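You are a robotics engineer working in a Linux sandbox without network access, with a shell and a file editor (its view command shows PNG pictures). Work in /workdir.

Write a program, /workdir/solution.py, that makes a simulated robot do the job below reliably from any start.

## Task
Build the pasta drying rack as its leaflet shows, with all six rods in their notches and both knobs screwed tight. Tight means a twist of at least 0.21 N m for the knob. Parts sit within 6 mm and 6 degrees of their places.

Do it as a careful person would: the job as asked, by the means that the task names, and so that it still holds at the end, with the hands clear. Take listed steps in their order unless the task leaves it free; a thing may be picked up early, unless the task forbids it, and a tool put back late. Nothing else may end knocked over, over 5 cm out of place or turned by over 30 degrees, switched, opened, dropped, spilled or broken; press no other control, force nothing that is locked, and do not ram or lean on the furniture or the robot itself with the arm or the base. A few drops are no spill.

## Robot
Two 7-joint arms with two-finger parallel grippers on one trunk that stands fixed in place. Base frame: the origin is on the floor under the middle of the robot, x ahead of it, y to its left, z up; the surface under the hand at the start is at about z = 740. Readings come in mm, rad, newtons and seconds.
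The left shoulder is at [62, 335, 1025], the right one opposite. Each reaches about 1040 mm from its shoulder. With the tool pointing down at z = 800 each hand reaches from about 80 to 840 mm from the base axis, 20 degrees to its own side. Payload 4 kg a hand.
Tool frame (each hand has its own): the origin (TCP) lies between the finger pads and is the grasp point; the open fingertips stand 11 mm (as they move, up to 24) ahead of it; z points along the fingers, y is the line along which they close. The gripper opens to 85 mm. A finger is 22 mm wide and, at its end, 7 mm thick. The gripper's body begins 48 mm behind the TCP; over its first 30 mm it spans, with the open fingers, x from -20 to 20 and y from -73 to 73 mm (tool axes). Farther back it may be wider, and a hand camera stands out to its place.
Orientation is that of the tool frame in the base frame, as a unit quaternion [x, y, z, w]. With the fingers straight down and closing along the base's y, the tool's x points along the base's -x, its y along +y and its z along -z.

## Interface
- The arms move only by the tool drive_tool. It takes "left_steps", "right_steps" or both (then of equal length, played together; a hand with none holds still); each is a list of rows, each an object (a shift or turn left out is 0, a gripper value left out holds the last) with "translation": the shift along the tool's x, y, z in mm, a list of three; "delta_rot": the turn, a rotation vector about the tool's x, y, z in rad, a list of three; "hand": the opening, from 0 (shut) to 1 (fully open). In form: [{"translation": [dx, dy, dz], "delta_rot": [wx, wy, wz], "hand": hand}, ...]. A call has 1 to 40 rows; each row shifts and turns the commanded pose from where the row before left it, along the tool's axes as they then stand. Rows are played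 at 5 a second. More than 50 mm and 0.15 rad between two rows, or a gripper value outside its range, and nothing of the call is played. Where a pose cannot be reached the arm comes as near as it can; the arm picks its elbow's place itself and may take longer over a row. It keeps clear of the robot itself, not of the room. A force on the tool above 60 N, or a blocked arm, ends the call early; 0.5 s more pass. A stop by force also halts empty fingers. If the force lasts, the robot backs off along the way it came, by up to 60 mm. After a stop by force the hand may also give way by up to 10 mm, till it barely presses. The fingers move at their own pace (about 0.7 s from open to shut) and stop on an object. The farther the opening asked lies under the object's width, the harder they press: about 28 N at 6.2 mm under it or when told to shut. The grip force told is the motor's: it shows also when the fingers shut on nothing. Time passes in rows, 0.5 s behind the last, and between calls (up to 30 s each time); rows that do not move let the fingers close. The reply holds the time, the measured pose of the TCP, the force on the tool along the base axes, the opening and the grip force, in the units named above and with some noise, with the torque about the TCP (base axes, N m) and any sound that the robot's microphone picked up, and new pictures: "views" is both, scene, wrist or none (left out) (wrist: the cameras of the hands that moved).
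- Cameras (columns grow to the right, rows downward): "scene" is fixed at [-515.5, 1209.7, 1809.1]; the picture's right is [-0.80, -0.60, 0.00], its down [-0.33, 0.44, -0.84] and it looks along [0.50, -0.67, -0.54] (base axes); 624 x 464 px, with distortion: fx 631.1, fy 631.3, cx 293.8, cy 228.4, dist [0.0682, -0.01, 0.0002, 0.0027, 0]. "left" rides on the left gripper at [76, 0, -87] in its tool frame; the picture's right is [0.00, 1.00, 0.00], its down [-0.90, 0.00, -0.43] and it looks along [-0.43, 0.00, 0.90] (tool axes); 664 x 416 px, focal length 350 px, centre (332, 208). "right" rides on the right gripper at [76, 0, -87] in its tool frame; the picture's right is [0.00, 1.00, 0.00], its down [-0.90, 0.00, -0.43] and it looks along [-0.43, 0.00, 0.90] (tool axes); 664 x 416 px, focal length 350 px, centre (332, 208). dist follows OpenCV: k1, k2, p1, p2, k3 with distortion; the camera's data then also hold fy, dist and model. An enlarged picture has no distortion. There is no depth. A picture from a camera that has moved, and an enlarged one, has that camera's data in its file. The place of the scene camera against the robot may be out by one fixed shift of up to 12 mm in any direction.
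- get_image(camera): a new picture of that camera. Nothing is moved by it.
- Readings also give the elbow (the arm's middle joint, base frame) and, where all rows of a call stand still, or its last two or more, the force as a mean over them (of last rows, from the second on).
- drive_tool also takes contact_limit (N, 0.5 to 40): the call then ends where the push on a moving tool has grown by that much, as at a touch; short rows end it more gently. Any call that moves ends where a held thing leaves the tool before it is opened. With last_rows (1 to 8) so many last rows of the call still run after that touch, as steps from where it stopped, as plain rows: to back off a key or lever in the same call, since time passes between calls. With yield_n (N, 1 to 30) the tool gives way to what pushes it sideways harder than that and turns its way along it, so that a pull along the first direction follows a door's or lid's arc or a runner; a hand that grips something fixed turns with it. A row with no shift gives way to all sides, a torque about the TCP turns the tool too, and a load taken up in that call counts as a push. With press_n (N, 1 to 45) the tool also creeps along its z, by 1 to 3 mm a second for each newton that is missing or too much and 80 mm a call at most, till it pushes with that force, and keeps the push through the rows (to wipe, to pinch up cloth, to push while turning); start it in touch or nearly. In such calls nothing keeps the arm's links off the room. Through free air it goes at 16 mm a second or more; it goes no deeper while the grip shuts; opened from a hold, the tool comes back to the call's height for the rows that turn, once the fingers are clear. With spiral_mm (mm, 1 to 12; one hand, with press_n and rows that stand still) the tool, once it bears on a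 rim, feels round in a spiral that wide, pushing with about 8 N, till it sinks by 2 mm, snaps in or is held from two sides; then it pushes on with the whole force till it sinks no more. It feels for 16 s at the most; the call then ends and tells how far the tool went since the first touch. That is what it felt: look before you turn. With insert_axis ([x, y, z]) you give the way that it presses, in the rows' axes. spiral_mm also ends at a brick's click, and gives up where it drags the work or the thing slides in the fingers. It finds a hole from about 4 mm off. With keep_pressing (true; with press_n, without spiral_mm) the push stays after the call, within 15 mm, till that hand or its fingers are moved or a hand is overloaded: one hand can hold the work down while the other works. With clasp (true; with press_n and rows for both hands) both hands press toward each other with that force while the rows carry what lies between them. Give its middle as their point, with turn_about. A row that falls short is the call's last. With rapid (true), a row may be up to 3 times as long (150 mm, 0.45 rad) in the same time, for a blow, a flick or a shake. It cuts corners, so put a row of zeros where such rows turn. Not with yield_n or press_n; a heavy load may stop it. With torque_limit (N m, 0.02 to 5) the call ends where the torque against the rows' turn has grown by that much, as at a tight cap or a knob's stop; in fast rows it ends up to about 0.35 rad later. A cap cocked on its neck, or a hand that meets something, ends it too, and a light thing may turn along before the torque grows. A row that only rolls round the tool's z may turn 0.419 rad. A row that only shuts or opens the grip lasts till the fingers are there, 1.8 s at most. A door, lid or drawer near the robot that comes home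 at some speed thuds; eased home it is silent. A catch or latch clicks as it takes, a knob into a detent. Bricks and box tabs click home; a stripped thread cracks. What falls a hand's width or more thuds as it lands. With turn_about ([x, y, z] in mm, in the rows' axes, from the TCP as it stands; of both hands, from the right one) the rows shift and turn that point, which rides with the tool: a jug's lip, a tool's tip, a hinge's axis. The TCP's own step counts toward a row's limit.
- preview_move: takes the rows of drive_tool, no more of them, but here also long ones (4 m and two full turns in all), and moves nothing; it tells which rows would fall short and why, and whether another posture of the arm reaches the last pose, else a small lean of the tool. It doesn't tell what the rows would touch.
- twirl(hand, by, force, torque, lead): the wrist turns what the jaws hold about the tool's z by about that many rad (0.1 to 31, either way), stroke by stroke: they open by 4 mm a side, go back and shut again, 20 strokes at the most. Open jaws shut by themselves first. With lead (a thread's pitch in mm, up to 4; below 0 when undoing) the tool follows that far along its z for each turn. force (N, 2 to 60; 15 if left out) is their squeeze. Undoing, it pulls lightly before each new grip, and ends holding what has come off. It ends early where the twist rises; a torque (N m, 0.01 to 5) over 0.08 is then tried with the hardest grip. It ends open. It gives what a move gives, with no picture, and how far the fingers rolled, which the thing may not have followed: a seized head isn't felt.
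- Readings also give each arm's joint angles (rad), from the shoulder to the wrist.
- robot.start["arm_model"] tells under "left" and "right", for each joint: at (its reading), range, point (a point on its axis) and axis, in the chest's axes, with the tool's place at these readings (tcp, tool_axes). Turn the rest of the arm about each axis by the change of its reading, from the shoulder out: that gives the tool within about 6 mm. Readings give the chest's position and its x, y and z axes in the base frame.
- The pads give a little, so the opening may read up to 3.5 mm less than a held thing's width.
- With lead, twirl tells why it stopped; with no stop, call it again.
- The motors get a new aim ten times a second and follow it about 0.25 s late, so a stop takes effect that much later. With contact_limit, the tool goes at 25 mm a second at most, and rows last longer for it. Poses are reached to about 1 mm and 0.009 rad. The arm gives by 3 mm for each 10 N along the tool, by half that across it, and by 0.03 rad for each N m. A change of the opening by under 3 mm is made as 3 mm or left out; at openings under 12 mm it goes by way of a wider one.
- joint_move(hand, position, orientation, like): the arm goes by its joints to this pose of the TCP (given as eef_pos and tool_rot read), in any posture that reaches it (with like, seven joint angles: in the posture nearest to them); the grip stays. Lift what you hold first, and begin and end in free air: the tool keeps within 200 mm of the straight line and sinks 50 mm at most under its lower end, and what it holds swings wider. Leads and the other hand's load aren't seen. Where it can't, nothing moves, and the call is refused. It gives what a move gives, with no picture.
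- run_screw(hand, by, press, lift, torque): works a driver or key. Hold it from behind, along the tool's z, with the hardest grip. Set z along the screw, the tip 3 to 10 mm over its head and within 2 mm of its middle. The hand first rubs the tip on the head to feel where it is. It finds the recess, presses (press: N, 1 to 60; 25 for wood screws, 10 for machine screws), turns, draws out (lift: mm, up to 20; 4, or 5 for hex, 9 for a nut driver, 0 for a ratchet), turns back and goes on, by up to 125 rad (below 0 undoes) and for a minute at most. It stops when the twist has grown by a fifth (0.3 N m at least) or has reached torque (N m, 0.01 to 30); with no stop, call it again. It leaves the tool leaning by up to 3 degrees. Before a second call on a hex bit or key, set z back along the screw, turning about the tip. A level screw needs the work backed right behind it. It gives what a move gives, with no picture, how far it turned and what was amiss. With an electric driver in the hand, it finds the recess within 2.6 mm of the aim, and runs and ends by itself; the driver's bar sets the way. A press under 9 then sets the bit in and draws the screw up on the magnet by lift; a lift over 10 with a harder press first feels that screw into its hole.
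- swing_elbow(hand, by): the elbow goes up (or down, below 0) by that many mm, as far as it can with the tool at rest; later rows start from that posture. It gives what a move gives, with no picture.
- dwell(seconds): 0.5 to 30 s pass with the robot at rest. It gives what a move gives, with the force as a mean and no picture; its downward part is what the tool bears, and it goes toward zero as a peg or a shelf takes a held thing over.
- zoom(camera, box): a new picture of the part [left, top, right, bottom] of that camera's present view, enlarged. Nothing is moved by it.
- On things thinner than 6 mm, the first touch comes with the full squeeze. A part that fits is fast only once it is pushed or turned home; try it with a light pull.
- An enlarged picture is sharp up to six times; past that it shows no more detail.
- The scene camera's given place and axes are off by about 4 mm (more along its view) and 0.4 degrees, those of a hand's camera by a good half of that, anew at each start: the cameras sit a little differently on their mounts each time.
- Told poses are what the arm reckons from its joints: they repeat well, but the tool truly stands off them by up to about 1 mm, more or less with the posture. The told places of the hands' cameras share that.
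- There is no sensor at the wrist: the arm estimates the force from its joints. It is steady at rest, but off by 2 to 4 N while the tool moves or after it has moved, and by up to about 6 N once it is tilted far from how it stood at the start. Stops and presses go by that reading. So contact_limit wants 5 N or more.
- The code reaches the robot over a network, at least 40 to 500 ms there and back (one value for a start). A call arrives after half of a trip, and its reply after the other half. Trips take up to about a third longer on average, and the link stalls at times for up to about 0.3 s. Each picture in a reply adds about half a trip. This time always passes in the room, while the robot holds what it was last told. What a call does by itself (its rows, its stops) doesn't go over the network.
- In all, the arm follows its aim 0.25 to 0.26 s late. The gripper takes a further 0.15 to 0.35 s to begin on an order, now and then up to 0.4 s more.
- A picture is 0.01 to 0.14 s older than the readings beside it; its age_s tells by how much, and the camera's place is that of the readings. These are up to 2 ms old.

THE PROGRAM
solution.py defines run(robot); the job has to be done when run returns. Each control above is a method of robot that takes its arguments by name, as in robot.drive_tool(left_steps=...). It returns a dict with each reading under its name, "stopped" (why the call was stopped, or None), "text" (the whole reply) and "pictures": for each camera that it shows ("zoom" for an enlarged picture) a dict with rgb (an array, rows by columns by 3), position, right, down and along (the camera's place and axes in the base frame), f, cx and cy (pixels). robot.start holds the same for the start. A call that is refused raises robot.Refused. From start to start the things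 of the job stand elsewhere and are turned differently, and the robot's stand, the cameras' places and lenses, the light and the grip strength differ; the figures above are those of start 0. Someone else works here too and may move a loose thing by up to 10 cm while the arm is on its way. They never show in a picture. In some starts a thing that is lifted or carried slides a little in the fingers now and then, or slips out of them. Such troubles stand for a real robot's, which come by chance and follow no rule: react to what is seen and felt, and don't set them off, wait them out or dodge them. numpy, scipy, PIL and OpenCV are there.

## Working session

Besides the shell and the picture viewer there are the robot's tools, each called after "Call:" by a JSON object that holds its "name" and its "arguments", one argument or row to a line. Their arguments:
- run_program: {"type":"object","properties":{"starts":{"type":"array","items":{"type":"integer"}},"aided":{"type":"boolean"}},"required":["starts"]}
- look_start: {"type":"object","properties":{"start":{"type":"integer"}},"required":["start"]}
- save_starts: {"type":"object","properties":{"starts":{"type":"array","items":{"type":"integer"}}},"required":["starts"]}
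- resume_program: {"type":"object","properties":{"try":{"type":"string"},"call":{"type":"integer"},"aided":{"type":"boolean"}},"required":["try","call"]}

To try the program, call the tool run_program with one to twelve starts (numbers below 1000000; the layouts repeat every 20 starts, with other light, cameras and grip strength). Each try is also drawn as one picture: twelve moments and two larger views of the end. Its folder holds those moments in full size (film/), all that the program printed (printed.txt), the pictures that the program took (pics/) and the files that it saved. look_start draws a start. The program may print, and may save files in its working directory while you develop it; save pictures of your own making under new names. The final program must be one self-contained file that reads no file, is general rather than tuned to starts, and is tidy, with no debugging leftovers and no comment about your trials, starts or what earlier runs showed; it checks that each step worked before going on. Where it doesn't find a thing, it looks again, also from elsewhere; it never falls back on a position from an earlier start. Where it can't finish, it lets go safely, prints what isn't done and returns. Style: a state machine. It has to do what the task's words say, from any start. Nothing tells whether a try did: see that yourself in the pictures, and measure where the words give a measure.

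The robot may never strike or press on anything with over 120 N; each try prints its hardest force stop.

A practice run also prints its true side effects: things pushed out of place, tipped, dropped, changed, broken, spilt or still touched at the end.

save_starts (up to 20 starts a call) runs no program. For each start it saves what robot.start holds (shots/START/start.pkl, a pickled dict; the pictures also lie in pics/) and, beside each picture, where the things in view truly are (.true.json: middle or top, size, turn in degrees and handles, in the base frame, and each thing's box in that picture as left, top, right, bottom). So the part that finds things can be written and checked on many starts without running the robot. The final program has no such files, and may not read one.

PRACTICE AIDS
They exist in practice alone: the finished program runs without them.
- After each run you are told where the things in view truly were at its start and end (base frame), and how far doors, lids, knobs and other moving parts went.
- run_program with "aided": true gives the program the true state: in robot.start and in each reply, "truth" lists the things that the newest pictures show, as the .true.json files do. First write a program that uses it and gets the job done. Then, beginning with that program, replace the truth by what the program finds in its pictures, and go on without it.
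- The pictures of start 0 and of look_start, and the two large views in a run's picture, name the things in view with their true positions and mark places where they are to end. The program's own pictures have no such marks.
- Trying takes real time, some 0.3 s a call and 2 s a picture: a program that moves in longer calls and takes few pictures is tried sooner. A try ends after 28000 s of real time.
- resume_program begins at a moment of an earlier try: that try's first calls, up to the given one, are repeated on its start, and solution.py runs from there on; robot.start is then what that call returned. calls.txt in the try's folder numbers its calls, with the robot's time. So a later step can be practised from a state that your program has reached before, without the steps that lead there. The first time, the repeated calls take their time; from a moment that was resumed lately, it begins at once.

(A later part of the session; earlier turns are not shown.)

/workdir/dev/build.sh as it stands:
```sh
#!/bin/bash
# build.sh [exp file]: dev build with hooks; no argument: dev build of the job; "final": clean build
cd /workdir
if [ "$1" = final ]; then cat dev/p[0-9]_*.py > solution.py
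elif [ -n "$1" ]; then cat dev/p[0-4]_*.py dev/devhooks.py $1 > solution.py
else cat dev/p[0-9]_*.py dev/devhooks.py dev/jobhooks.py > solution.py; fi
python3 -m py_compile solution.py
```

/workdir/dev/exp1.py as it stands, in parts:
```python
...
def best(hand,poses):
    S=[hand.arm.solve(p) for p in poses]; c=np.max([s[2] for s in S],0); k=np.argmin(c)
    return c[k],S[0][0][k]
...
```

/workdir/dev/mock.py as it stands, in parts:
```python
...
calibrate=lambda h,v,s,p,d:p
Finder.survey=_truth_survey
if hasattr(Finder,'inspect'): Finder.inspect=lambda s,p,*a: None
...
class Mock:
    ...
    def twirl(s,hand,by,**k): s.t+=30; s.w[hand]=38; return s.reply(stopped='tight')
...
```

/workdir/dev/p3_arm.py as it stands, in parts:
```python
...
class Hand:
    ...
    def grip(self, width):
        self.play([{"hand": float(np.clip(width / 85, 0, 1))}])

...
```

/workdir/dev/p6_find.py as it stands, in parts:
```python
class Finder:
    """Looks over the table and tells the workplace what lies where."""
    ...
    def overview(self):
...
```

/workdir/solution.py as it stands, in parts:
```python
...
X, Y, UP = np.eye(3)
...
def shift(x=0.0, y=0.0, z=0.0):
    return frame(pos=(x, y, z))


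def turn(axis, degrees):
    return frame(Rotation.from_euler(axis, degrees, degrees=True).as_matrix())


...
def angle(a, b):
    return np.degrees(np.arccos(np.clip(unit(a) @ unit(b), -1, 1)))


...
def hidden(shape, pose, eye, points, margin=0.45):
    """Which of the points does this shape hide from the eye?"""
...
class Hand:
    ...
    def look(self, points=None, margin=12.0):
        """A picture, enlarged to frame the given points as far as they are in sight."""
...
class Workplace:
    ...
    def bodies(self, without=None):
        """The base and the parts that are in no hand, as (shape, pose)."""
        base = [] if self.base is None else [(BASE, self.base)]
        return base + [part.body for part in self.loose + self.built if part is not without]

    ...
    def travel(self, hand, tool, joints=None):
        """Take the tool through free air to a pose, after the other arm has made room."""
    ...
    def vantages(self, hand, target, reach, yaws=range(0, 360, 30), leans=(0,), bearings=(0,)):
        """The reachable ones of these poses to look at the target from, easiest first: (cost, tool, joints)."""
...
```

```bash
cd /workdir; cat runs/014_start15/log.txt | cut -c1-330
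```

```text
 733.8 resumed
 733.8 STATE choose call 571
 733.8 STATE pick call 571 keeper strip right tilt 0/0 [492.0, -157.0, 763.0] [-176.0, 0.0, 0.0] -> [282.9, 204.5, 965.0] [163.5, -0.1, -0.0]
 739.8   jump left [438.6, 535.8, 1424.9] [70.9, -45.5, 147.1] dq 0.02 dt 3.9
 742.8   jump right [492.0, -157.0, 848.3] [94.0, 0.0, 180.0] dq 0.01 dt 3.0
 743.9   creep [-0.11 0.19 -0.40 0.00 0.00 0.00]
 746.4    fit keeper [1, 2] [491.8, -156.4, 762.3] [-176.4, 0.0, 0.2] d [0.13 -0.56 -0.73 0.22 0.04 -0.38] sup 0.97 len 956
 750.9   descended [[0.16, -0.08, 0.47]] dt 3.0
 752.7   guarded right left [ 0.1 -0.1  0.3] F [ 0.7 -1.2  0.6]
 753.8   creep [0.09 0.11 -0.50 0.00 0.00 0.00]
 758.8   creep [0.01 -0.20 0.30 0.00 0.00 0.00]
 758.8    fit keeper* [3] [0.6, 0.2, 15.4] [-90.0, 0.2, -179.9] d [-0.18 -0.40 0.31 -0.22 -0.02 -0.10] sup 0.86 len 225
 758.8 STATE align call 590
 761.5   jump right [510.1, -148.8, 1141.2] [96.5, -9.8, 146.7] dq 0.04 dt 2.7
 765.6   jump right [283.0, 203.6, 1022.0] [73.4, -0.1, 179.9] dq 0.03 dt 4.1
 767.7   creep [-0.05 0.54 0.40 -0.18 -0.14 0.16]
 767.7    fit keeper* [4] [0.4, 0.3, 15.7] [-89.9, 0.2, -178.8] d [-0.17 0.23 -0.31 1.15 -0.01 -0.10] sup 0.90 len 230
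 767.7    fit arm [4] [284.5, 204.0, 948.7] [-16.9, 0.9, 0.1] d [1.22 0.29 0.66 -0.09 -0.32 -0.23] sup 0.79 len 461
 767.7    fit post [4] [284.7, 204.1, 870.2] [163.3, -0.0, 0.0] d [-0.12 -0.01 0.00 0.01 -0.00 -0.03] sup 0.78 len 103
 770.3   creep [0.22 0.04 -0.10 0.16 -0.02 0.00]
 770.3    fit keeper* [5] [0.9, 0.1, 15.2] [-89.9, 0.2, -179.1] d [0.22 -0.44 0.58 -0.32 0.00 -0.03] sup 0.85 len 226
 770.3    fit arm [4, 5] [284.5, 204.0, 948.7] [-16.8, 0.5, -0.1] d [-0.03 -0.07 -0.01 -0.17 -0.38 0.06] sup 0.80 len 900
 770.3    fit post [4, 5] [284.6, 204.0, 870.2] [163.3, -0.0, 0.1] d [0.05 0.05 -0.08 0.01 0.01 -0.03] sup 0.79 len 217
 771.6 STATE insert call 599
 780.6   descended [[0.4, 0.07, 0.16], [0.4, 0.07, 0.06]] dt 9.0
 782.2   guarded right left [-0.5  0.1  3.5] F [ 3.3 -1.1  7.1]
 787.5 STATE check call 615
 788.6   creep [-0.01 -0.00 0.40 -0.02 -0.16 -0.00]
 791.1   creep [-0.04 0.22 0.30 -0.09 -0.07 -0.00]
 791.1    fit keeper [6, 7] [285.3, 206.0, 964.7] [163.4, -0.8, 0.3] d [-0.22 -2.09 -1.99 0.25 -1.06 -0.09] sup 0.83 len 932
 791.1    fit arm [6, 7] [284.6, 204.4, 948.7] [-16.7, 0.3, -0.1] d [0.04 0.46 0.01 0.01 -0.14 0.13] sup 0.84 len 230
 791.1    fit post [6, 7] [285.1, 204.0, 870.2] [163.4, 0.0, 0.1] d [-0.43 0.24 0.01 0.02 0.03 0.10] sup 0.73 len 95
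 791.1 ## keeper strip placed: 1.9 mm and 0.7 degrees off its seat
 791.1 STATE choose call 620
 791.1 STATE pick call 620 keeper strip left tilt 10/10 [537.0, -154.0, 763.0] [-176.0, 0.0, 0.0] -> [504.8, 139.4, 965.2] [-16.5, 0.1, 0.0]
 796.3   jump right [491.2, -328.4, 1425.0] [20.4, -52.2, 163.7] dq 0.01 dt 3.5
 800.9   jump left [536.7, -150.0, 855.8] [-86.0, -10.0, 180.0] dq 0.03 dt 4.6
 802.0   creep [-0.09 -0.31 -0.52 -0.17 0.16 -0.01]
 804.5   creep [0.14 0.31 0.23 -0.24 0.07 -0.02]
 804.5    fit keeper [8, 9] [536.4, -154.9, 763.3] [-176.7, -1.5, 0.0] d [0.70 0.83 0.26 0.01 -1.51 -0.74] sup 0.99 len 972
 809.0   descended [[0.65, -0.06, 0.72]] dt 2.8
 810.8   guarded left left [-0.7  0.3 -1. ] F [-0.2 -0.7 -1.3]
 811.9   creep [0.09 -0.09 -0.49 0.08 0.08 0.01]
 816.9    fit keeper* [10] [0.6, -0.2, 23.0] [89.9, -0.5, 169.2] d [-0.19 0.07 0.03 -0.60 0.01 0.12] sup 0.93 len 251
 816.9 STATE align call 639
 821.9   jump left [544.7, -28.8, 1008.5] [-9.8, -2.9, -178.4] dq 0.01 dt 5.0
 826.4   jump left [498.0, 108.9, 1156.8] [73.5, -10.9, 179.6] dq 0.00 dt 4.5
 828.4   jump left [504.6, 135.6, 1030.8] [73.3, -10.9, 179.6] dq 0.01 dt 2.0
 830.7   creep [0.08 -0.12 -0.09 0.00 0.00 0.00]
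 830.7    fit keeper* [11] [0.2, -0.2, 23.6] [89.7, -0.6, 172.2] d [0.03 -0.18 -0.71 3.00 0.01 0.17] sup 0.81 len 244
 830.7    fit arm [11] [504.9, 138.5, 948.6] [163.3, -0.4, 0.2] d [1.81 -0.05 -0.28 -0.00 0.22 -0.15] sup 0.82 len 530
 830.7    fit post [11] [505.1, 139.4, 871.1] [161.9, -0.3, -0.3] d [-1.58 1.51 -0.00 -0.11 -0.11 0.03] sup 0.74 len 98
 833.3   creep [0.04 0.28 0.31 0.09 0.07 0.01]
 833.3    fit keeper* [12] [-0.5, 0.2, 24.5] [90.0, -0.5, 170.8] d [0.36 -0.59 -1.01 -1.35 0.01 -0.25] sup 0.85 len 254
 833.3    fit arm [11, 12] [505.0, 138.2, 949.1] [163.2, -0.3, -0.0] d [-0.16 0.27 0.46 -0.20 0.04 -0.08] sup 0.83 len 1010
 833.3    fit post [11, 12] [505.0, 139.1, 871.3] [162.0, -0.3, -0.3] d [0.23 0.02 -0.27 -0.00 0.01 0.11] sup 0.73 len 197
 834.5 STATE insert call 649
 840.5   descended [[0.09, 0.15, 0.71], [0.07, 0.15, 0.63]] dt 6.0
 842.3   guarded left left [-0.1 -1.   0.1] F [-0.8  2.5  0.1]
 843.4   creep [0.46 0.17 0.08 0.00 0.00 0.00]
 846.5 STATE check call 660
 847.6   creep [-0.14 -0.10 0.69 0.02 0.16 0.00]
 850.2   creep [0.02 -0.32 -0.10 -0.07 0.09 -0.01]
 850.2    fit keeper [13, 14] [505.5, 138.1, 964.0] [-17.0, 0.6, -0.1] d [-0.12 0.17 -0.38 -0.42 0.49 -0.08] sup 0.95 len 983
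 850.2    fit arm [13, 14] [504.8, 137.7, 948.9] [163.0, -0.3, -0.1] d [0.00 0.52 -0.17 -0.05 0.04 -0.18] sup 0.92 len 297
 850.2    fit post [13, 14] [505.5, 139.0, 871.1] [162.2, -0.2, -0.2] d [-0.51 -0.56 -0.10 0.10 0.03 0.11] sup 0.71 len 71
 850.2 ## keeper strip placed: 2.1 mm and 0.6 degrees off its seat
 850.2 STATE choose call 665
 850.2 STATE pick call 665 knob left tilt 0/0 [301.0, 550.0, 760.0] [-45.0, 0.0, 0.0] -> [503.0, 139.2, 980.2] [-61.5, 0.1, -0.0]
 856.8   jump left [301.0, 550.0, 848.9] [67.5, 0.0, 180.0] dq 0.08 dt 4.7
 857.9   creep [-0.05 0.13 0.20 0.00 0.00 0.00]
 860.4    fit knob [15, 16] [301.0, 550.5, 759.6] [-45.1, 0.1, 0.1] d [-0.39 0.35 -0.39 0.13 0.14 -0.07] sup 0.77 len 600
 864.6   descended [[-0.26, -0.46, -0.72]] dt 2.6
 866.4   guarded left left [-0.2  0.3  1.1] F [ 0.2 -2.2  1.2]
 867.6   creep [0.27 0.11 -0.40 0.00 0.00 0.00]
 872.6   creep [0.21 0.24 0.20 0.00 0.00 0.00]
 872.6    fit knob* [17] [-0.6, -0.1, 19.9] [113.1, 0.8, 178.8] d [-0.14 0.02 0.40 -0.89 -0.54 -0.60] sup 0.77 len 231
 872.6 STATE align call 683
 877.4   jump left [504.9, 136.4, 1097.1] [51.7, -1.4, -179.6] dq 0.01 dt 4.8
 878.8   jump left [506.0, 138.4, 1036.9] [51.6, -1.4, -179.6] dq 0.01 dt 1.4
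 880.9   creep [0.23 -0.05 -0.49 -0.10 -0.05 -0.00]
 880.9    fit knob* [18] [-0.6, -0.1, 19.9] [111.8, 0.8, 179.4] d [-0.01 -0.05 -0.03 0.58 -0.03 1.27] sup 0.83 len 229
 880.9    fit keeper [18] [505.4, 138.0, 964.1] [-16.9, 0.5, -0.1] d [0.00 -0.10 0.04 -0.03 -0.04 0.05] sup 0.92 len 448
 880.9    fit post [18] [505.6, 139.0, 871.1] [162.2, -0.2, -0.2] d [-0.08 -0.15 -0.01 0.01 -0.01 0.00] sup 0.76 len 24
 883.3   creep [-0.03 0.28 0.20 0.21 0.10 0.00]
 883.3    fit knob* [19] [-0.6, -0.1, 19.9] [112.0, 0.7, 179.3] d [0.02 0.01 0.00 -0.09 0.06 -0.19] sup 0.84 len 229
 883.3    fit keeper [18, 19] [505.3, 138.0, 963.8] [-16.9, 0.5, -0.2] d [-0.08 -0.05 -0.30 -0.10 -0.04 0.03] sup 0.94 len 745
 883.3    fit post [18, 19] [505.3, 139.2, 870.7] [162.2, -0.2, -0.2] d [0.24 -0.13 -0.05 0.01 0.02 -0.00] sup 0.71 len 52
 884.7 STATE screw call 692
 893.9   descended [[0.43, -0.11, -1.16]] dt 9.2
 897.4   guarded left left [ 0.2 -0.2  1.2] F [-0.8 -0.5 -0.7]
 898.5 ## knob over seat 1.2406416873673152 [-0.79 -0.52 -0.89]
 898.5 clock: 936.0
left_eef_pos: [504.9, 137.0, 1000.6]
left_tool_rot: [-0.428, 0.904, 0.007, 0.008]
left_contact_force: [0.6, -0.4, 1.0]
left_mean force: [0.9, -0.9, 1.35]
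left_torque: [0.05, 0.2, 0.03]
left_grip_width: 44.5
left_finger_force: 0.2
left_joint angles: [0.019, 0.541, -0.667, 1.4, 0.356, 1.321, 1.552]
left_elbow: [273.9, 333.1, 1387.0]
right_eef_pos: [491.4, -328.6, 1424.8]
right_tool_rot: [0.886, 0.096, 0.452, 0.047]
right_contact_force: [5.3, -3.1, 0.8]
right_mean force: [5.33, -3.08, 0.63]
right_torque: [0.21, 0.58, 0.67]
right_grip_width: 32.6
right_finger_force: 0.1
right_joint angles: [0.014, -0.201, 0.01, 1.203, 0.002, 1.197, 0.215]
right_elbow: [-24.0, -337.0, 1436.9]
chest position: [-0.1, 0.1, 1024.8]
chest axes: [[1.0, 0.0, 0.0], [0.0, 1.0, 0.0], [0.0, 0.0, 1.0]]
fingers rolled: 9.425
strokes: 4 ['stopped', 'text', 'clock', 'left_eef_pos', 'left_tool_rot', 'left_contact_force', 'left_mean force', 'left_torque', 'left_grip_width', 'left_finger_force', 'left_joint angles', 'left_elbow', 'right_eef_pos', 'right_tool_rot', 'right_contact_force', 'right_mean force', 'right_torque', 'right_grip_width', 'right_finge
 936.0    >> left fingers rolled: 9.425 | strokes: 4
 936.0 ## knob over seat -0.059358312632639354 [ 0.9  -0.9   1.35] None
 937.1    fit knob [21] [505.2, 137.7, 984.2] [118.6, -0.6, -0.8] d [0.17 0.26 3.42 0.83 0.88 -0.08] sup 0.82 len 303
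 937.1 clock: 984.9
left_eef_pos: [504.8, 135.6, 1000.6]
left_tool_rot: [-0.432, 0.902, 0.007, 0.007]
left_contact_force: [-0.8, -0.6, -1.5]
left_mean force: [-0.46, -0.69, -1.36]
left_torque: [0.26, -0.06, 0.01]
left_grip_width: 44.9
left_finger_force: 0.2
left_joint angles: [0.028, 0.543, -0.66, 1.395, 0.353, 1.323, 1.543]
left_elbow: [274.0, 331.0, 1387.0]
right_eef_pos: [491.2, -328.6, 1424.9]
right_tool_rot: [0.886, 0.096, 0.452, 0.047]
right_contact_force: [5.2, -2.9, -0.3]
right_mean force: [5.16, -2.93, -0.24]
right_torque: [0.23, 0.51, 0.5]
right_grip_width: 32.6
right_finger_force: 0.0
right_joint angles: [0.014, -0.201, 0.01, 1.203, 0.002, 1.197, 0.215]
right_elbow: [-24.0, -337.0, 1436.9]
chest position: [-0.1, 0.1, 1024.8]
chest axes: [[1.0, 0.0, 0.0], [0.0, 1.0, 0.0], [0.0, 0.0, 1.0]]
fingers rolled: 9.425
strokes: 5 ['stopped', 'text', 'clock', 'left_eef_pos', 'left_tool_rot', 'left_contact_force', 'left_mean force', 'left_torque', 'left_grip_width', 'left_finger_force', 'left_joint angles', 'left_elbow', 'right_eef_pos', 'right_tool_rot', 'right_contact_force', 'right_mean force', 'right_torque', 'right_grip_width', 'right_finge
 984.9    >> left fingers rolled: 9.425 | strokes: 5
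 984.9 ## knob over seat -0.059358312632639354 [-0.46 -0.69 -1.36] None
 986.1    fit knob [22] [504.5, 137.8, 983.2] [119.8, -0.2, -0.7] d [1.71 0.02 2.56 0.85 1.28 0.66] sup 0.84 len 284
 986.1 clock: 1035.1
left_eef_pos: [504.5, 135.8, 999.8]
left_tool_rot: [-0.434, 0.901, 0.008, 0.005]
left_contact_force: [-0.6, -0.7, -0.4]
left_mean force: [-0.22, -0.51, -0.32]
left_torque: [0.01, 0.1, 0.21]
left_grip_width: 44.9
left_finger_force: 0.1
left_joint angles: [0.037, 0.541, -0.641, 1.395, 0.34, 1.323, 1.548]
left_elbow: [272.9, 329.0, 1388.1]
right_eef_pos: [491.2, -328.6, 1424.9]
right_tool_rot: [0.886, 0.096, 0.452, 0.047]
right_contact_force: [4.9, -1.4, 1.7]
right_mean force: [4.87, -1.41, 1.75]
right_torque: [0.09, 0.7, 0.37]
right_grip_width: 32.6
right_finger_force: 0.0
right_joint angles: [0.014, -0.201, 0.01, 1.203, 0.002, 1.197, 0.215]
right_elbow: [-24.0, -337.0, 1436.9]
chest position: [-0.1, 0.1, 1024.8]
chest axes: [[1.0, 0.0, 0.0], [0.0, 1.0, 0.0], [0.0, 0.0, 1.0]]
fingers rolled: 9.425
strokes: 5 ['stopped', 'text', 'clock', 'left_eef_pos', 'left_tool_rot', 'left_contact_force', 'left_mean force', 'left_torque', 'left_grip_width', 'left_finger_force', 'left_joint angles', 'left_elbow', 'right_eef_pos', 'right_tool_rot', 'right_contact_force', 'right_mean force', 'right_torque', 'right_grip_width', 'right_finge
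1035.1    >> left fingers rolled: 9.425 | strokes: 5
1035.1 ## knob over seat -0.8593583126327076 [-0.22 -0.51 -0.32] None
1036.2    fit knob [23] [504.8, 137.6, 981.7] [119.9, -0.4, -0.6] d [1.05 -0.33 1.62 0.71 1.24 0.43] sup 0.85 len 283
1036.2 clock: 1084.0
left_eef_pos: [503.0, 134.6, 998.9]
left_tool_rot: [-0.441, 0.898, 0.006, 0.005]
left_contact_force: [0.6, -2.4, -0.7]
left_mean force: [1.13, -1.91, -0.26]
left_torque: [0.27, 0.28, 0.06]
left_grip_width: 44.9
left_finger_force: 0.1
left_joint angles: [0.035, 0.539, -0.646, 1.401, 0.34, 1.316, 1.527]
left_elbow: [272.9, 329.0, 1388.1]
right_eef_pos: [491.2, -328.6, 1424.9]
right_tool_rot: [0.886, 0.096, 0.452, 0.047]
right_contact_force: [4.7, -2.2, -0.6]
right_mean force: [4.71, -2.16, -0.58]
right_torque: [0.11, 0.43, 0.38]
right_grip_width: 32.6
right_finger_force: 0.1
right_joint angles: [0.014, -0.201, 0.01, 1.203, 0.002, 1.197, 0.215]
right_elbow: [-24.0, -337.0, 1436.9]
chest position: [-0.1, 0.1, 1024.8]
chest axes: [[1.0, 0.0, 0.0], [0.0, 1.0, 0.0], [0.0, 0.0, 1.0]]
fingers rolled: 9.425
strokes: 5 ['stopped', 'text', 'clock', 'left_eef_pos', 'left_tool_rot', 'left_contact_force', 'left_mean force', 'left_torque', 'left_grip_width', 'left_finger_force', 'left_joint angles', 'left_elbow', 'right_eef_pos', 'right_tool_rot', 'right_contact_force', 'right_mean force', 'right_torque', 'right_grip_width', 'right_finge
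1084.0    >> left fingers rolled: 9.425 | strokes: 5
1084.0 ## knob over seat -1.7593583126326848 [ 1.13 -1.91 -0.26] None
1085.1    fit knob [24] [504.3, 137.1, 980.7] [120.3, -0.2, -0.4] d [1.25 -1.58 1.57 0.97 1.14 -0.02] sup 0.83 len 302
1085.1 clock: 1098.1
left_eef_pos: [502.5, 134.6, 998.6]
left_tool_rot: [-0.258, 0.966, 0.007, 0.005]
left_contact_force: [-0.2, -1.2, -0.1]
left_mean force: [-0.27, -1.12, -0.2]
left_torque: [0.05, -0.06, 0.08]
left_grip_width: 44.9
left_finger_force: 0.1
left_joint angles: [-0.014, 0.56, -0.74, 1.405, 0.394, 1.328, 1.873]
left_elbow: [280.1, 340.1, 1384.1]
right_eef_pos: [491.2, -328.6, 1424.9]
right_tool_rot: [0.886, 0.096, 0.452, 0.047]
right_contact_force: [4.7, -2.2, -0.6]
right_mean force: [4.72, -2.17, -0.59]
right_torque: [0.11, 0.44, 0.38]
right_grip_width: 32.6
right_finger_force: 0.0
right_joint angles: [0.014, -0.201, 0.01, 1.203, 0.002, 1.197, 0.215]
right_elbow: [-24.0, -337.0, 1436.9]
chest position: [-0.1, 0.1, 1024.8]
chest axes: [[1.0, 0.0, 0.0], [0.0, 1.0, 0.0], [0.0, 0.0, 1.0]]
fingers rolled: 0.192
strokes: 2
stopped: the twist at the wrist rose to the torque asked for ['stopped', 'text', 'clock', 'left_eef_pos', 'left_tool_rot', 'left_contact_force', 'left_mean force', 'left_torque', 'left_grip_width', 'left_finger_force', 'left_joint angles', 'left_elbow', 'right_eef_pos', 'right_tool_rot', 'right_contact_force', 'right_mean force'
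1098.1    STOP left the twist at the wrist rose to the torque asked for
1098.1 ## knob over seat -2.0593583126326394 [-0.27 -1.12 -0.2 ] the twist at the wrist rose to the torque asked for
1099.2    fit knob [25] [504.2, 137.1, 980.8] [96.3, -0.3, -0.3] d [1.89 -1.32 1.99 0.89 1.30 -1.64] sup 0.79 len 287
1102.3 STATE check call 723
1103.5   creep [-0.13 0.03 0.20 0.00 0.00 0.00]
1106.0   creep [-0.19 -0.46 0.20 -0.14 0.08 0.00]
1106.0    fit knob [26, 27] [504.9, 137.9, 979.4] [97.3, -0.5, -0.4] d [2.58 -2.12 0.59 0.78 1.07 -0.58] sup 0.82 len 599
1106.0    fit keeper [26, 27] [505.2, 137.8, 963.7] [-15.3, 0.6, -0.3] d [-0.03 -0.19 -0.11 -0.06 0.15 1.62] sup 0.87 len 384
1106.0    fit post [26, 27] [504.9, 138.1, 870.6] [162.3, -0.2, -0.2] d [0.01 0.92 -0.00 -0.02 0.01 0.15] sup 0.99 len 50
1106.0 ## knob placed: 1.3 mm and 21.2 degrees off its seat
1106.0 STATE choose call 728
1106.0 STATE pick call 728 knob left tilt 0/0 [290.0, 461.0, 760.0] [-149.0, 0.0, 0.0] -> [282.3, 204.3, 980.3] [28.5, 0.0, 0.1]
1112.0   jump left [431.9, 313.7, 1022.3] [-35.3, -9.9, 179.9] dq 0.06 dt 4.7
1116.5   jump left [364.5, 448.3, 992.3] [95.1, 11.9, 147.5] dq 0.03 dt 4.5
1118.8   jump left [290.0, 461.0, 848.9] [98.5, 0.0, 180.0] dq 0.04 dt 2.3
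1119.9   creep [0.20 0.03 0.10 0.00 0.00 0.00]
1122.4   creep [0.40 0.06 -0.10 0.00 0.00 0.00]
1122.4    fit knob [28, 29] [289.9, 461.5, 760.0] [-149.0, 0.2, -0.2] d [-0.19 -0.47 -0.01 -0.23 0.16 0.02] sup 0.74 len 600
1126.9   descended [[0.26, 0.5, 0.1]] dt 3.0
1128.7   guarded left left [-0.6 -0.7 -0.7] F [ 1.4 -1.3 -0.9]
1129.8   creep [0.09 0.11 -0.30 -0.07 -0.09 -0.08]
1134.8   creep [0.11 -0.09 0.20 0.00 0.00 0.00]
1134.8    fit knob* [30] [0.5, -0.1, 18.4] [-112.6, 0.6, -179.8] d [0.12 -0.03 0.04 0.14 -0.38 0.12] sup 0.84 len 232
1134.8 STATE align call 748
1139.1   jump left [484.0, 318.2, 1029.5] [-0.1, -17.6, -176.8] dq 0.05 dt 4.3
1142.9   jump left [442.9, 96.4, 1263.1] [-94.3, -8.5, -147.9] dq 0.04 dt 3.8
1145.3   jump left [283.1, 204.2, 1034.2] [-84.1, -0.3, 179.4] dq 0.15 dt 2.4
1147.5   creep [0.35 -0.47 -0.10 0.00 0.00 0.00]
1147.5    fit knob* [31] [0.3, -0.2, 18.6] [-112.8, 0.5, -179.4] d [0.15 0.17 -0.21 0.43 0.16 0.20] sup 0.86 len 229
1147.5    fit keeper [31] [283.7, 202.6, 964.5] [163.4, -0.8, 0.2] d [-1.25 2.63 0.16 -0.09 -0.02 0.01] sup 0.90 len 431
1147.5    fit post [31] [283.4, 201.0, 870.0] [163.4, 0.0, 0.1] d [0.34 -0.32 0.02 0.03 0.03 -0.00] sup 0.75 len 24
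1149.8   creep [-0.22 0.18 0.20 0.00 0.00 0.00]
1149.8    fit knob* [32] [0.3, -0.2, 18.6] [-112.7, 0.5, -179.5] d [-0.03 -0.02 0.04 -0.04 -0.07 -0.10] sup 0.85 len 229
1149.8    fit keeper [31, 32] [283.9, 202.8, 964.0] [163.4, -0.8, 0.1] d [-0.13 -0.21 -0.44 -0.08 0.00 -0.02] sup 0.93 len 858
1149.8    fit post [31, 32] [283.9, 201.7, 869.6] [163.4, 0.0, 0.1] d [-0.22 -0.58 -0.02 0.04 -0.02 -0.00] sup 0.70 len 49
1151.1 STATE screw call 758
1160.0   descended [[-0.1, -0.59, -0.59]] dt 8.9
1163.1    STOP left stopped in row 12 (left hand): the force on the tool changed by as much as was asked; the commanded pose now lies on the row's line, as far along as t
1163.1   guarded left left [ 0.5 -0.2  6. ] F [ 0.8 -0.2 -0.4]
1164.2 ## knob over seat 6.00089951795826 [ 0.77 -0.2  -0.43]
1164.2 clock: 1222.3
left_eef_pos: [285.0, 203.6, 1002.7]
left_tool_rot: [0.742, -0.67, -0.001, 0.012]
left_contact_force: [0.3, -2.2, 0.2]
left_mean force: [0.39, -2.11, 0.34]
left_torque: [0.35, 0.25, -0.05]
left_grip_width: 44.9
left_finger_force: 0.0
left_joint angles: [2.3, 0.237, 2.108, 2.091, -0.237, 1.197, 1.381]
left_elbow: [2.3, 242.0, 1433.0]
right_eef_pos: [491.3, -328.6, 1424.9]
right_tool_rot: [0.886, 0.096, 0.452, 0.047]
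right_contact_force: [4.0, -4.3, 0.0]
right_mean force: [3.89, -4.22, 0.06]
right_torque: [0.25, 0.41, 0.62]
right_grip_width: 32.6
right_finger_force: 0.1
right_joint angles: [0.014, -0.201, 0.01, 1.203, 0.002, 1.197, 0.215]
right_elbow: [-24.0, -337.0, 1436.9]
chest position: [-0.1, 0.1, 1024.8]
chest axes: [[1.0, 0.0, 0.0], [0.0, 1.0, 0.0], [0.0, 0.0, 1.0]]
fingers rolled: 9.425
strokes: 5 ['stopped', 'text', 'clock', 'left_eef_pos', 'left_tool_rot', 'left_contact_force', 'left_mean force', 'left_torque', 'left_grip_width', 'left_finger_force', 'left_joint angles', 'left_elbow', 'right_eef_pos', 'right_tool_rot', 'right_contact_force', 'right_mean force', 'right_torque', 'right_grip_width', 'right_finge
1222.3    >> left fingers rolled: 9.425 | strokes: 5
1222.3 ## knob over seat 4.600899517958283 [ 0.39 -2.11  0.34] None
1223.4    fit knob [34] [284.5, 202.4, 984.5] [27.9, 0.5, -0.1] d [-0.66 -0.34 0.31 -0.26 -0.34 -0.64] sup 0.80 len 285
1223.4 clock: 1278.7
left_eef_pos: [285.8, 203.8, 1002.1]
left_tool_rot: [0.743, -0.67, -0.002, 0.009]
left_contact_force: [1.4, 0.2, 0.9]
left_mean force: [1.33, -0.06, 0.64]
left_torque: [-0.14, 0.31, -0.02]
left_grip_width: 44.9
left_finger_force: 0.1
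left_joint angles: [2.281, 0.243, 2.091, 2.091, -0.239, 1.197, 1.382]
left_elbow: [2.1, 239.0, 1431.9]
right_eef_pos: [491.3, -328.6, 1424.8]
right_tool_rot: [0.886, 0.096, 0.452, 0.047]
right_contact_force: [4.4, -2.6, -0.6]
right_mean force: [4.43, -2.63, -0.57]
right_torque: [0.22, 0.42, 0.54]
right_grip_width: 32.6
right_finger_force: 0.2
right_joint angles: [0.014, -0.201, 0.01, 1.203, 0.002, 1.197, 0.215]
right_elbow: [-24.0, -337.0, 1436.9]
chest position: [-0.1, 0.1, 1024.8]
chest axes: [[1.0, 0.0, 0.0], [0.0, 1.0, 0.0], [0.0, 0.0, 1.0]]
fingers rolled: 9.425
strokes: 5 ['stopped', 'text', 'clock', 'left_eef_pos', 'left_tool_rot', 'left_contact_force', 'left_mean force', 'left_torque', 'left_grip_width', 'left_finger_force', 'left_joint angles', 'left_elbow', 'right_eef_pos', 'right_tool_rot', 'right_contact_force', 'right_mean force', 'right_torque', 'right_grip_width', 'right_finge
1278.7    >> left fingers rolled: 9.425 | strokes: 5
1278.7 ## knob over seat 4.00089951795826 [ 1.33 -0.06  0.64] None
1279.8    fit knob [35] [284.5, 202.4, 982.8] [27.9, 0.2, 0.0] d [-1.47 -0.24 -0.73 -0.41 -0.34 -0.78] sup 0.84 len 285
1279.8 clock: 1346.6
left_eef_pos: [287.7, 204.5, 1002.1]
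left_tool_rot: [0.486, 0.874, -0.005, -0.007]
left_contact_force: [-0.7, -1.4, -0.5]
left_mean force: [-0.76, -1.23, -0.37]
left_torque: [0.19, -0.04, 0.15]
left_grip_width: 44.5
left_finger_force: 0.2
left_joint angles: [2.0, 0.443, 2.025, 2.086, -0.412, 1.304, -1.937]
left_elbow: [-4.0, 155.0, 1403.0]
right_eef_pos: [491.2, -328.6, 1424.9]
right_tool_rot: [0.886, 0.096, 0.452, 0.047]
right_contact_force: [5.1, -3.3, -0.6]
right_mean force: [5.05, -3.27, -0.62]
right_torque: [0.17, 0.45, 0.51]
right_grip_width: 32.6
right_finger_force: 0.1
right_joint angles: [0.014, -0.201, 0.01, 1.203, 0.002, 1.197, 0.215]
right_elbow: [-24.0, -337.0, 1436.9]
chest position: [-0.1, 0.1, 1024.8]
chest axes: [[1.0, 0.0, 0.0], [0.0, 1.0, 0.0], [0.0, 0.0, 1.0]]
fingers rolled: 7.941
strokes: 5 ['stopped', 'text', 'clock', 'left_eef_pos', 'left_tool_rot', 'left_contact_force', 'left_mean force', 'left_torque', 'left_grip_width', 'left_finger_force', 'left_joint angles', 'left_elbow', 'right_eef_pos', 'right_tool_rot', 'right_contact_force', 'right_mean force', 'right_torque', 'right_grip_width', 'right_finge
1346.6    >> left fingers rolled: 7.941 | strokes: 5
1346.6 ## knob over seat 4.00089951795826 [-0.76 -1.23 -0.37] None
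1347.7    fit knob [36] [285.0, 204.0, 982.2] [-131.1, -1.1, 0.8] d [1.67 -1.36 -1.43 0.88 0.04 -5.66] sup 0.50 len 286
1347.7 clock: 1394.6
left_eef_pos: [287.5, 205.2, 1001.5]
left_tool_rot: [0.875, -0.484, -0.004, -0.002]
left_contact_force: [-0.1, -2.0, 1.1]
left_mean force: [0.2, -1.8, 0.89]
left_torque: [0.16, 0.01, 0.02]
left_grip_width: 47.6
left_finger_force: 0.1
left_joint angles: [2.281, 0.246, 2.08, 2.091, -0.225, 1.189, 0.908]
left_elbow: [0.9, 239.1, 1431.9]
right_eef_pos: [491.2, -328.6, 1424.9]
right_tool_rot: [0.886, 0.096, 0.452, 0.047]
right_contact_force: [5.2, -3.6, 0.7]
right_mean force: [5.15, -3.78, 0.75]
right_torque: [0.25, 0.57, 0.64]
right_grip_width: 32.6
right_finger_force: 0.1
right_joint angles: [0.014, -0.201, 0.01, 1.203, 0.002, 1.197, 0.215]
right_elbow: [-24.0, -337.0, 1436.9]
chest position: [-0.1, 0.1, 1024.8]
chest axes: [[1.0, 0.0, 0.0], [0.0, 1.0, 0.0], [0.0, 0.0, 1.0]]
fingers rolled: 9.425
strokes: 4 ['stopped', 'text', 'clock', 'left_eef_pos', 'left_tool_rot', 'left_contact_force', 'left_mean force', 'left_torque', 'left_grip_width', 'left_finger_force', 'left_joint angles', 'left_elbow', 'right_eef_pos', 'right_tool_rot', 'right_contact_force', 'right_mean force', 'right_torque', 'right_grip_width', 'right_finge
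1394.6    >> left fingers rolled: 9.425 | strokes: 4
1394.6 ## knob over seat 3.400899517958237 [ 0.2  -1.8   0.89] None
1395.7    fit knob [37] [286.1, 202.7, 980.8] [37.9, 0.3, 1.8] d [-2.99 -0.13 -2.09 0.72 0.46 -16.99] sup 0.57 len 301
1395.7 clock: 1411.9
left_eef_pos: [287.2, 205.0, 1001.4]
left_tool_rot: [-0.137, 0.99, 0.0, -0.003]
left_contact_force: [2.0, -1.5, -0.1]
left_mean force: [1.91, -1.57, -0.17]
left_torque: [0.21, 0.28, 0.09]
left_grip_width: 47.3
left_finger_force: 0.2
left_joint angles: [2.566, 0.148, 2.265, 2.091, -0.126, 1.155, 2.623]
left_elbow: [12.0, 279.8, 1440.0]
right_eef_pos: [491.2, -328.6, 1424.9]
right_tool_rot: [0.886, 0.096, 0.452, 0.047]
right_contact_force: [5.0, -3.9, 0.1]
right_mean force: [5.09, -3.9, 0.07]
right_torque: [0.25, 0.5, 0.62]
right_grip_width: 32.6
right_finger_force: 0.0
right_joint angles: [0.014, -0.201, 0.01, 1.203, 0.002, 1.197, 0.215]
right_elbow: [-24.0, -337.0, 1436.9]
chest position: [-0.1, 0.1, 1024.8]
chest axes: [[1.0, 0.0, 0.0], [0.0, 1.0, 0.0], [0.0, 0.0, 1.0]]
fingers rolled: 1.274
strokes: 3
stopped: the twist at the wrist rose to the torque asked for ['stopped', 'text', 'clock', 'left_eef_pos', 'left_tool_rot', 'left_contact_force', 'left_mean force', 'left_torque', 'left_grip_width', 'left_finger_force', 'left_joint angles', 'left_elbow', 'right_eef_pos', 'right_tool_rot', 'right_contact_force', 'right_mean force'
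1411.9    STOP left the twist at the wrist rose to the torque asked for
1411.9 ## knob over seat 3.3008995179582143 [ 1.91 -1.57 -0.17] the twist at the wrist rose to the torque asked for
1413.0    fit knob [38] [284.2, 203.0, 979.2] [-41.2, -0.3, 0.7] d [-0.30 -3.14 -3.61 0.46 0.14 10.26] sup 0.83 len 302
1416.0 STATE check call 789
1417.2   creep [0.09 0.03 0.40 0.10 0.13 -0.02]
1419.7   creep [-0.30 -0.40 0.10 -0.13 0.10 -0.11]
1419.7    fit knob [39, 40] [283.4, 203.1, 981.2] [-47.9, 0.0, -0.4] d [-0.88 -3.76 -1.58 -0.68 0.35 3.61] sup 0.66 len 630
1419.7    fit keeper [39, 40] [284.5, 202.8, 964.1] [164.7, -0.9, 0.2] d [-0.53 -0.18 0.10 0.09 -0.17 1.27] sup 0.81 len 447
1419.7    fit post [39, 40] [284.5, 201.7, 869.6] [163.4, 0.0, 0.1] d [0.00 -0.01 -0.00 -0.02 0.00 0.04] sup 0.85 len 29
1419.7 ## knob placed: 2.2 mm and 13.6 degrees off its seat
1419.7 STATE choose call 794
1419.7 STATE finish call 794
1424.9   jump left [453.1, 402.6, 1139.1] [-113.8, 7.1, -169.7] dq 0.08 dt 5.2
1429.3   jump left [438.7, 535.9, 1424.9] [-62.3, 1.4, -126.1] dq 0.03 dt 4.4
```

```bash
cd /workdir
python3 dev/lay.py | cut -c1-230
```

```text
0 [('notc', [449, 385, 761], -90, 0), ('notc', [435, 463, 761], 71, 0), ('knob', [265, 431, 760], -77, 0), ('knob', [245, 215, 752], 122, 10)]
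1 [('notc', [449, 485, 761], -90, 0), ('notc', [449, 549, 761], -90, 0), ('knob', [243, 527, 755], -12, 36), ('knob', [259, 409, 760], 91, 0)]
2 [('notc', [441, 492, 761], -88, 0), ('notc', [363, 587, 761], 93, 0), ('knob', [299, 376, 760], -174, 0), ('knob', [250, 414, 760], 1, 0)]
3 [('notc', [449, 485, 761], -90, 0), ('notc', [240, 556, 757], -174, 17), ('knob', [283, 340, 760], 66, 0), ('knob', [520, 602, 755], 172, 90)]
4 [('notc', [438, 492, 761], -92, 0), ('notc', [348, 594, 761], 92, 0), ('knob', [285, 399, 760], 25, 0), ('knob', [235, 311, 755], -170, 90)]
5 [('notc', [499, 435, 761], -90, 0), ('notc', [545, 523, 761], -68, 0), ('knob', [285, 299, 755], -84, 90), ('knob', [366, 522, 760], -76, 0)]
6 [('notc', [499, 485, 761], -90, 0), ('notc', [503, 588, 761], -120, 9), ('knob', [305, 606, 755], 8, 90), ('knob', [347, 483, 760], -34, 0)]
7 [('notc', [442, 476, 761], -91, 0), ('notc', [383, 559, 761], 111, 0), ('knob', [287, 303, 755], -180, 90), ('knob', [250, 452, 760], -17, 0)]
8 [('notc', [449, 485, 761], -90, 0), ('notc', [449, 549, 761], -90, 0), ('knob', [258, 333, 760], 37, 0), ('knob', [266, 430, 760], 126, 0)]
9 [('notc', [449, 435, 761], -90, 0), ('notc', [459, 547, 759], 72, 11), ('knob', [256, 500, 760], -132, 0), ('knob', [296, 251, 755], 3, 90)]
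10 [('notc', [438, 503, 761], -87, 0), ('notc', [360, 591, 761], -84, 0), ('knob', [270, 508, 760], -82, 0), ('knob', [292, 317, 755], -170, 90)]
11 [('notc', [447, 497, 761], -90, 0), ('notc', [447, 561, 761], -90, 0), ('knob', [231, 520, 755], 80, 90), ('knob', [253, 414, 760], 7, 0)]
12 [('notc', [449, 435, 761], -90, 0), ('notc', [380, 546, 759], -75, 12), ('knob', [228, 422, 755], 103, 90)]
13 [('notc', [436, 459, 761], -88, 0), ('notc', [433, 523, 761], -88, 0), ('knob', [280, 521, 760], -60, 0), ('knob', [257, 402, 760], 136, 0)]
14 [('notc', [375, 469, 761], -80, 0), ('notc', [430, 537, 761], -91, 0), ('knob', [280, 319, 760], -5, 0)]
15 [('notc', [449, 485, 761], -90, 0), ('notc', [449, 549, 761], -90, 0), ('knob', [301, 550, 760], -45, 0), ('knob', [290, 461, 760], -149, 0)]
16 [('notc', [343, 569, 761], -1, 0), ('notc', [527, 597, 758], 98, 16), ('knob', [508, 519, 760], -132, 0), ('knob', [495, 463, 760], 14, 0)]
17 [('notc', [436, 378, 761], -87, 0), ('notc', [445, 474, 761], -101, 0), ('knob', [282, 367, 760], -41, 0), ('knob', [283, 449, 760], 143, 0)]
18 [('notc', [428, 426, 761], 87, 0), ('notc', [549, 499, 761], -90, 0), ('knob', [332, 492, 755], -84, 90), ('knob', [371, 296, 760], -150, 0)]
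19 [('notc', [433, 497, 761], -92, 0), ('notc', [435, 561, 761], -92, 0), ('knob', [247, 572, 760], -168, 0), ('knob', [261, 454, 760], -84, 0)]
```

View /workdir/dev/m1.png

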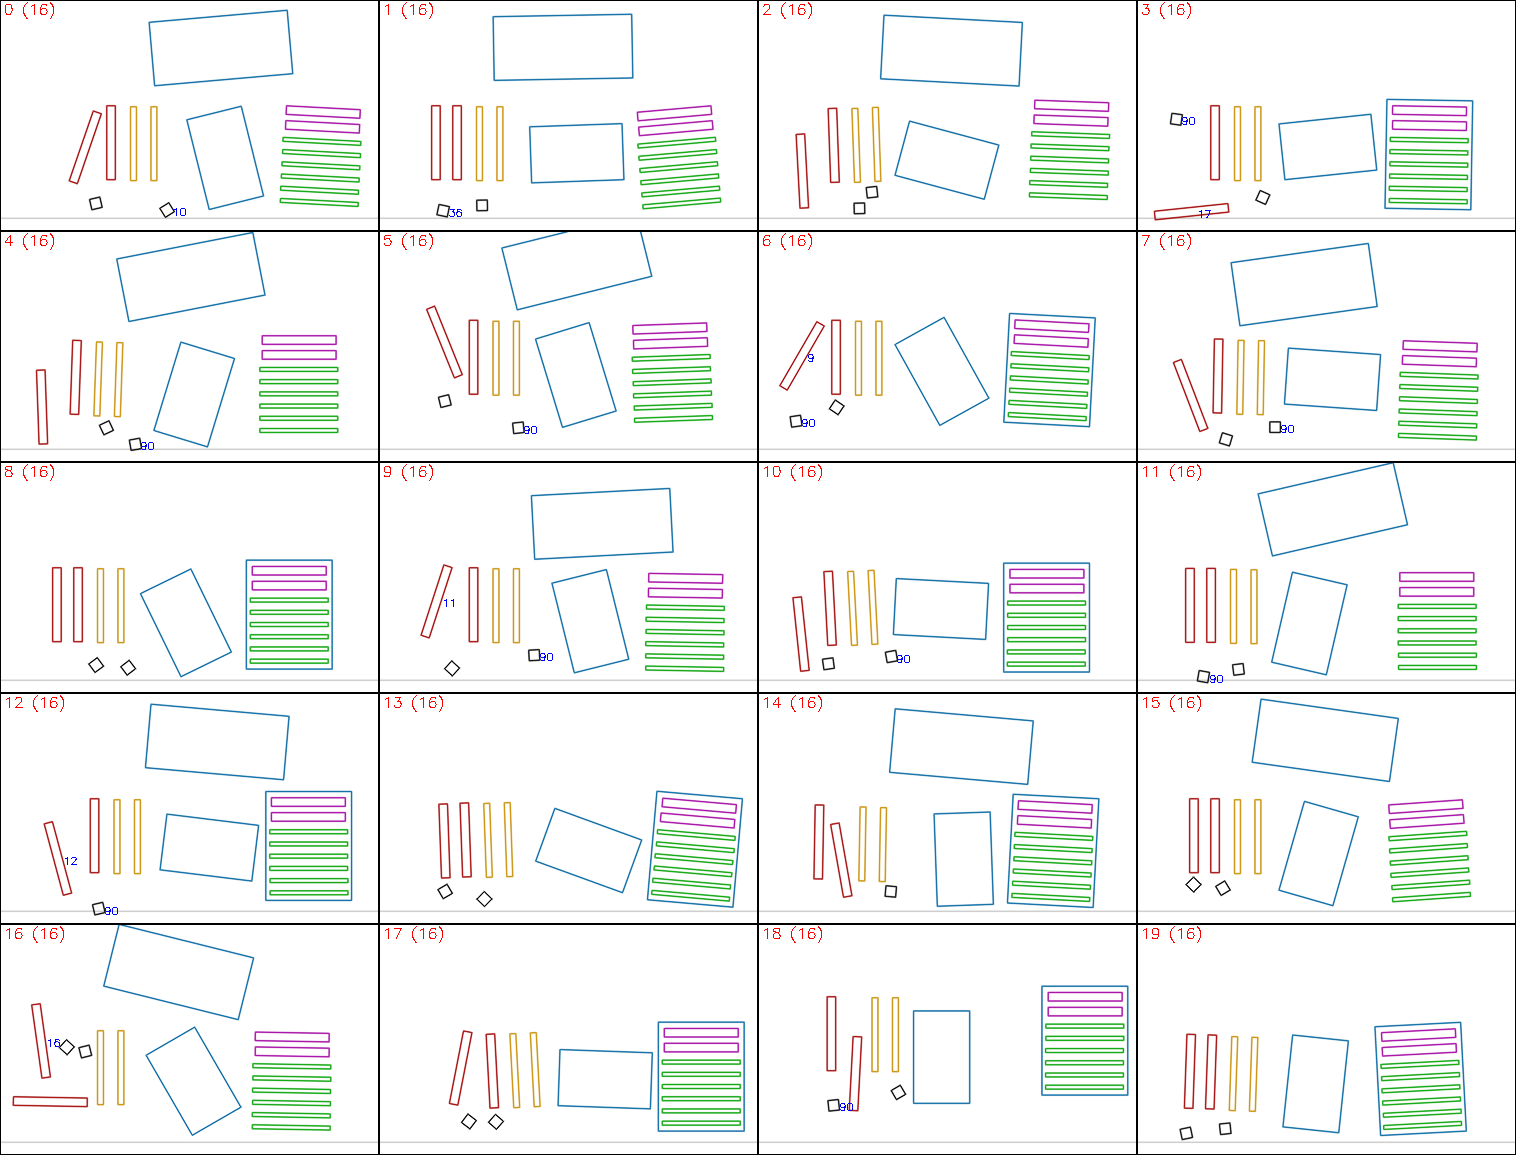

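```bash
cd /workdir; cat >> dev/p6_find.py <<'E'

    def close_views(self, points, reach):
        """Three enlarged pictures of the points from well different sides, by the hand that gets there best."""
        place, middle = self.place, points.mean(0)
        hand = place.hands[int(middle[1] < -100)]
        options = place.vantages(hand, middle, reach, range(60, 301, 40), (15, 35), range(0, 360, 45))
        views = []
        for _ in range(3):
            sights = [view.camera[:3, 3] - middle for view in views]
            options = [(cost, tool, joints) for cost, tool, joints in options
                       if all(angle(sight, (tool @ hand.mount)[:3, 3] - middle) > 32 for sight in sights)
                       and not any(hidden(shape, pose, (tool @ hand.mount)[:3, 3], middle[None] + 15 * UP)[0]
                                   for shape, pose in place.bodies()[:1] + [part.body for part in place.built])]
            if options:
                place.travel(hand, *min(options, key=lambda each: each[0] + np.abs(each[2] - hand.joints).max())[1:])
                views.append(hand.look(points))
        return views
E
cat > dev/collect.py <<'E'
def _collect(self):
    W=self.place; views=self.overview(); T=W.robot.truth; W.loose=[]
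    for t in T:
        if t['name']=='rack base': W.base=shift(*t['centre'][:2],794)@turn('z',t['yaw'])
        elif 'leaflet' in t['name']: W.leaflet=shift(*t['centre'][:2],740)@turn('z',t['yaw'])@shift(0,-96,0)@turn('x',-29)
    out=dict(truth=T,overview=[(h.side,v.n) for h,v in views],mounts={h.side:h.mount for h in W.hands},knobs=[])
    odd=[t for t in T if t['name']=='knob' and t['tilt']>3]
    if odd and CLOSE:
        self.calibrate(W.hands[0]); out['calibrated']=W.hands[0].mount
        for t in [t for t in T if t['name']=='knob']:
            vs=self.close_views(np.array(t['centre'])+20*np.r_[np.eye(3),-np.eye(3)],220)
            out['knobs'].append((t,[v.n for v in vs]))
    _pk.dump(out,open('data.pkl','wb'))
    raise SystemExit
Finder.survey=_collect; CLOSE=True
E
export OMP_NUM_THREADS=1; sed -i "s/^Finder.survey=_truth_survey$/Finder.survey=_truth_survey/" dev/mock.py; PATCH=dev/collect.py timeout 500 python3 dev/mock.py 0 1 3 4 5 6 7 9 10 11 12 18; dev/build.sh; cat dev/collect.py >> solution.py
```

```text
0 sim 113 s, calls 58, pics 16, real 1 s, built 0 /tmp/mock3007
1 sim 112 s, calls 58, pics 16, real 1 s, built 0 /tmp/mock3007
3 sim 130 s, calls 63, pics 15, real 1 s, built 0 /tmp/mock3007
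4 sim 112 s, calls 58, pics 16, real 1 s, built 0 /tmp/mock3007
5 sim 113 s, calls 59, pics 16, real 1 s, built 0 /tmp/mock3007
6 sim 129 s, calls 63, pics 16, real 1 s, built 0 /tmp/mock3007
7 sim 109 s, calls 58, pics 16, real 1 s, built 0 /tmp/mock3007
9 sim 111 s, calls 57, pics 16, real 1 s, built 0 /tmp/mock3007
10 sim 114 s, calls 57, pics 15, real 1 s, built 0 /tmp/mock3007
11 sim 111 s, calls 58, pics 16, real 1 s, built 0 /tmp/mock3007
12 sim 98 s, calls 49, pics 13, real 1 s, built 0 /tmp/mock3007
18 sim 124 s, calls 62, pics 16, real 1 s, built 0 /tmp/mock3007
```

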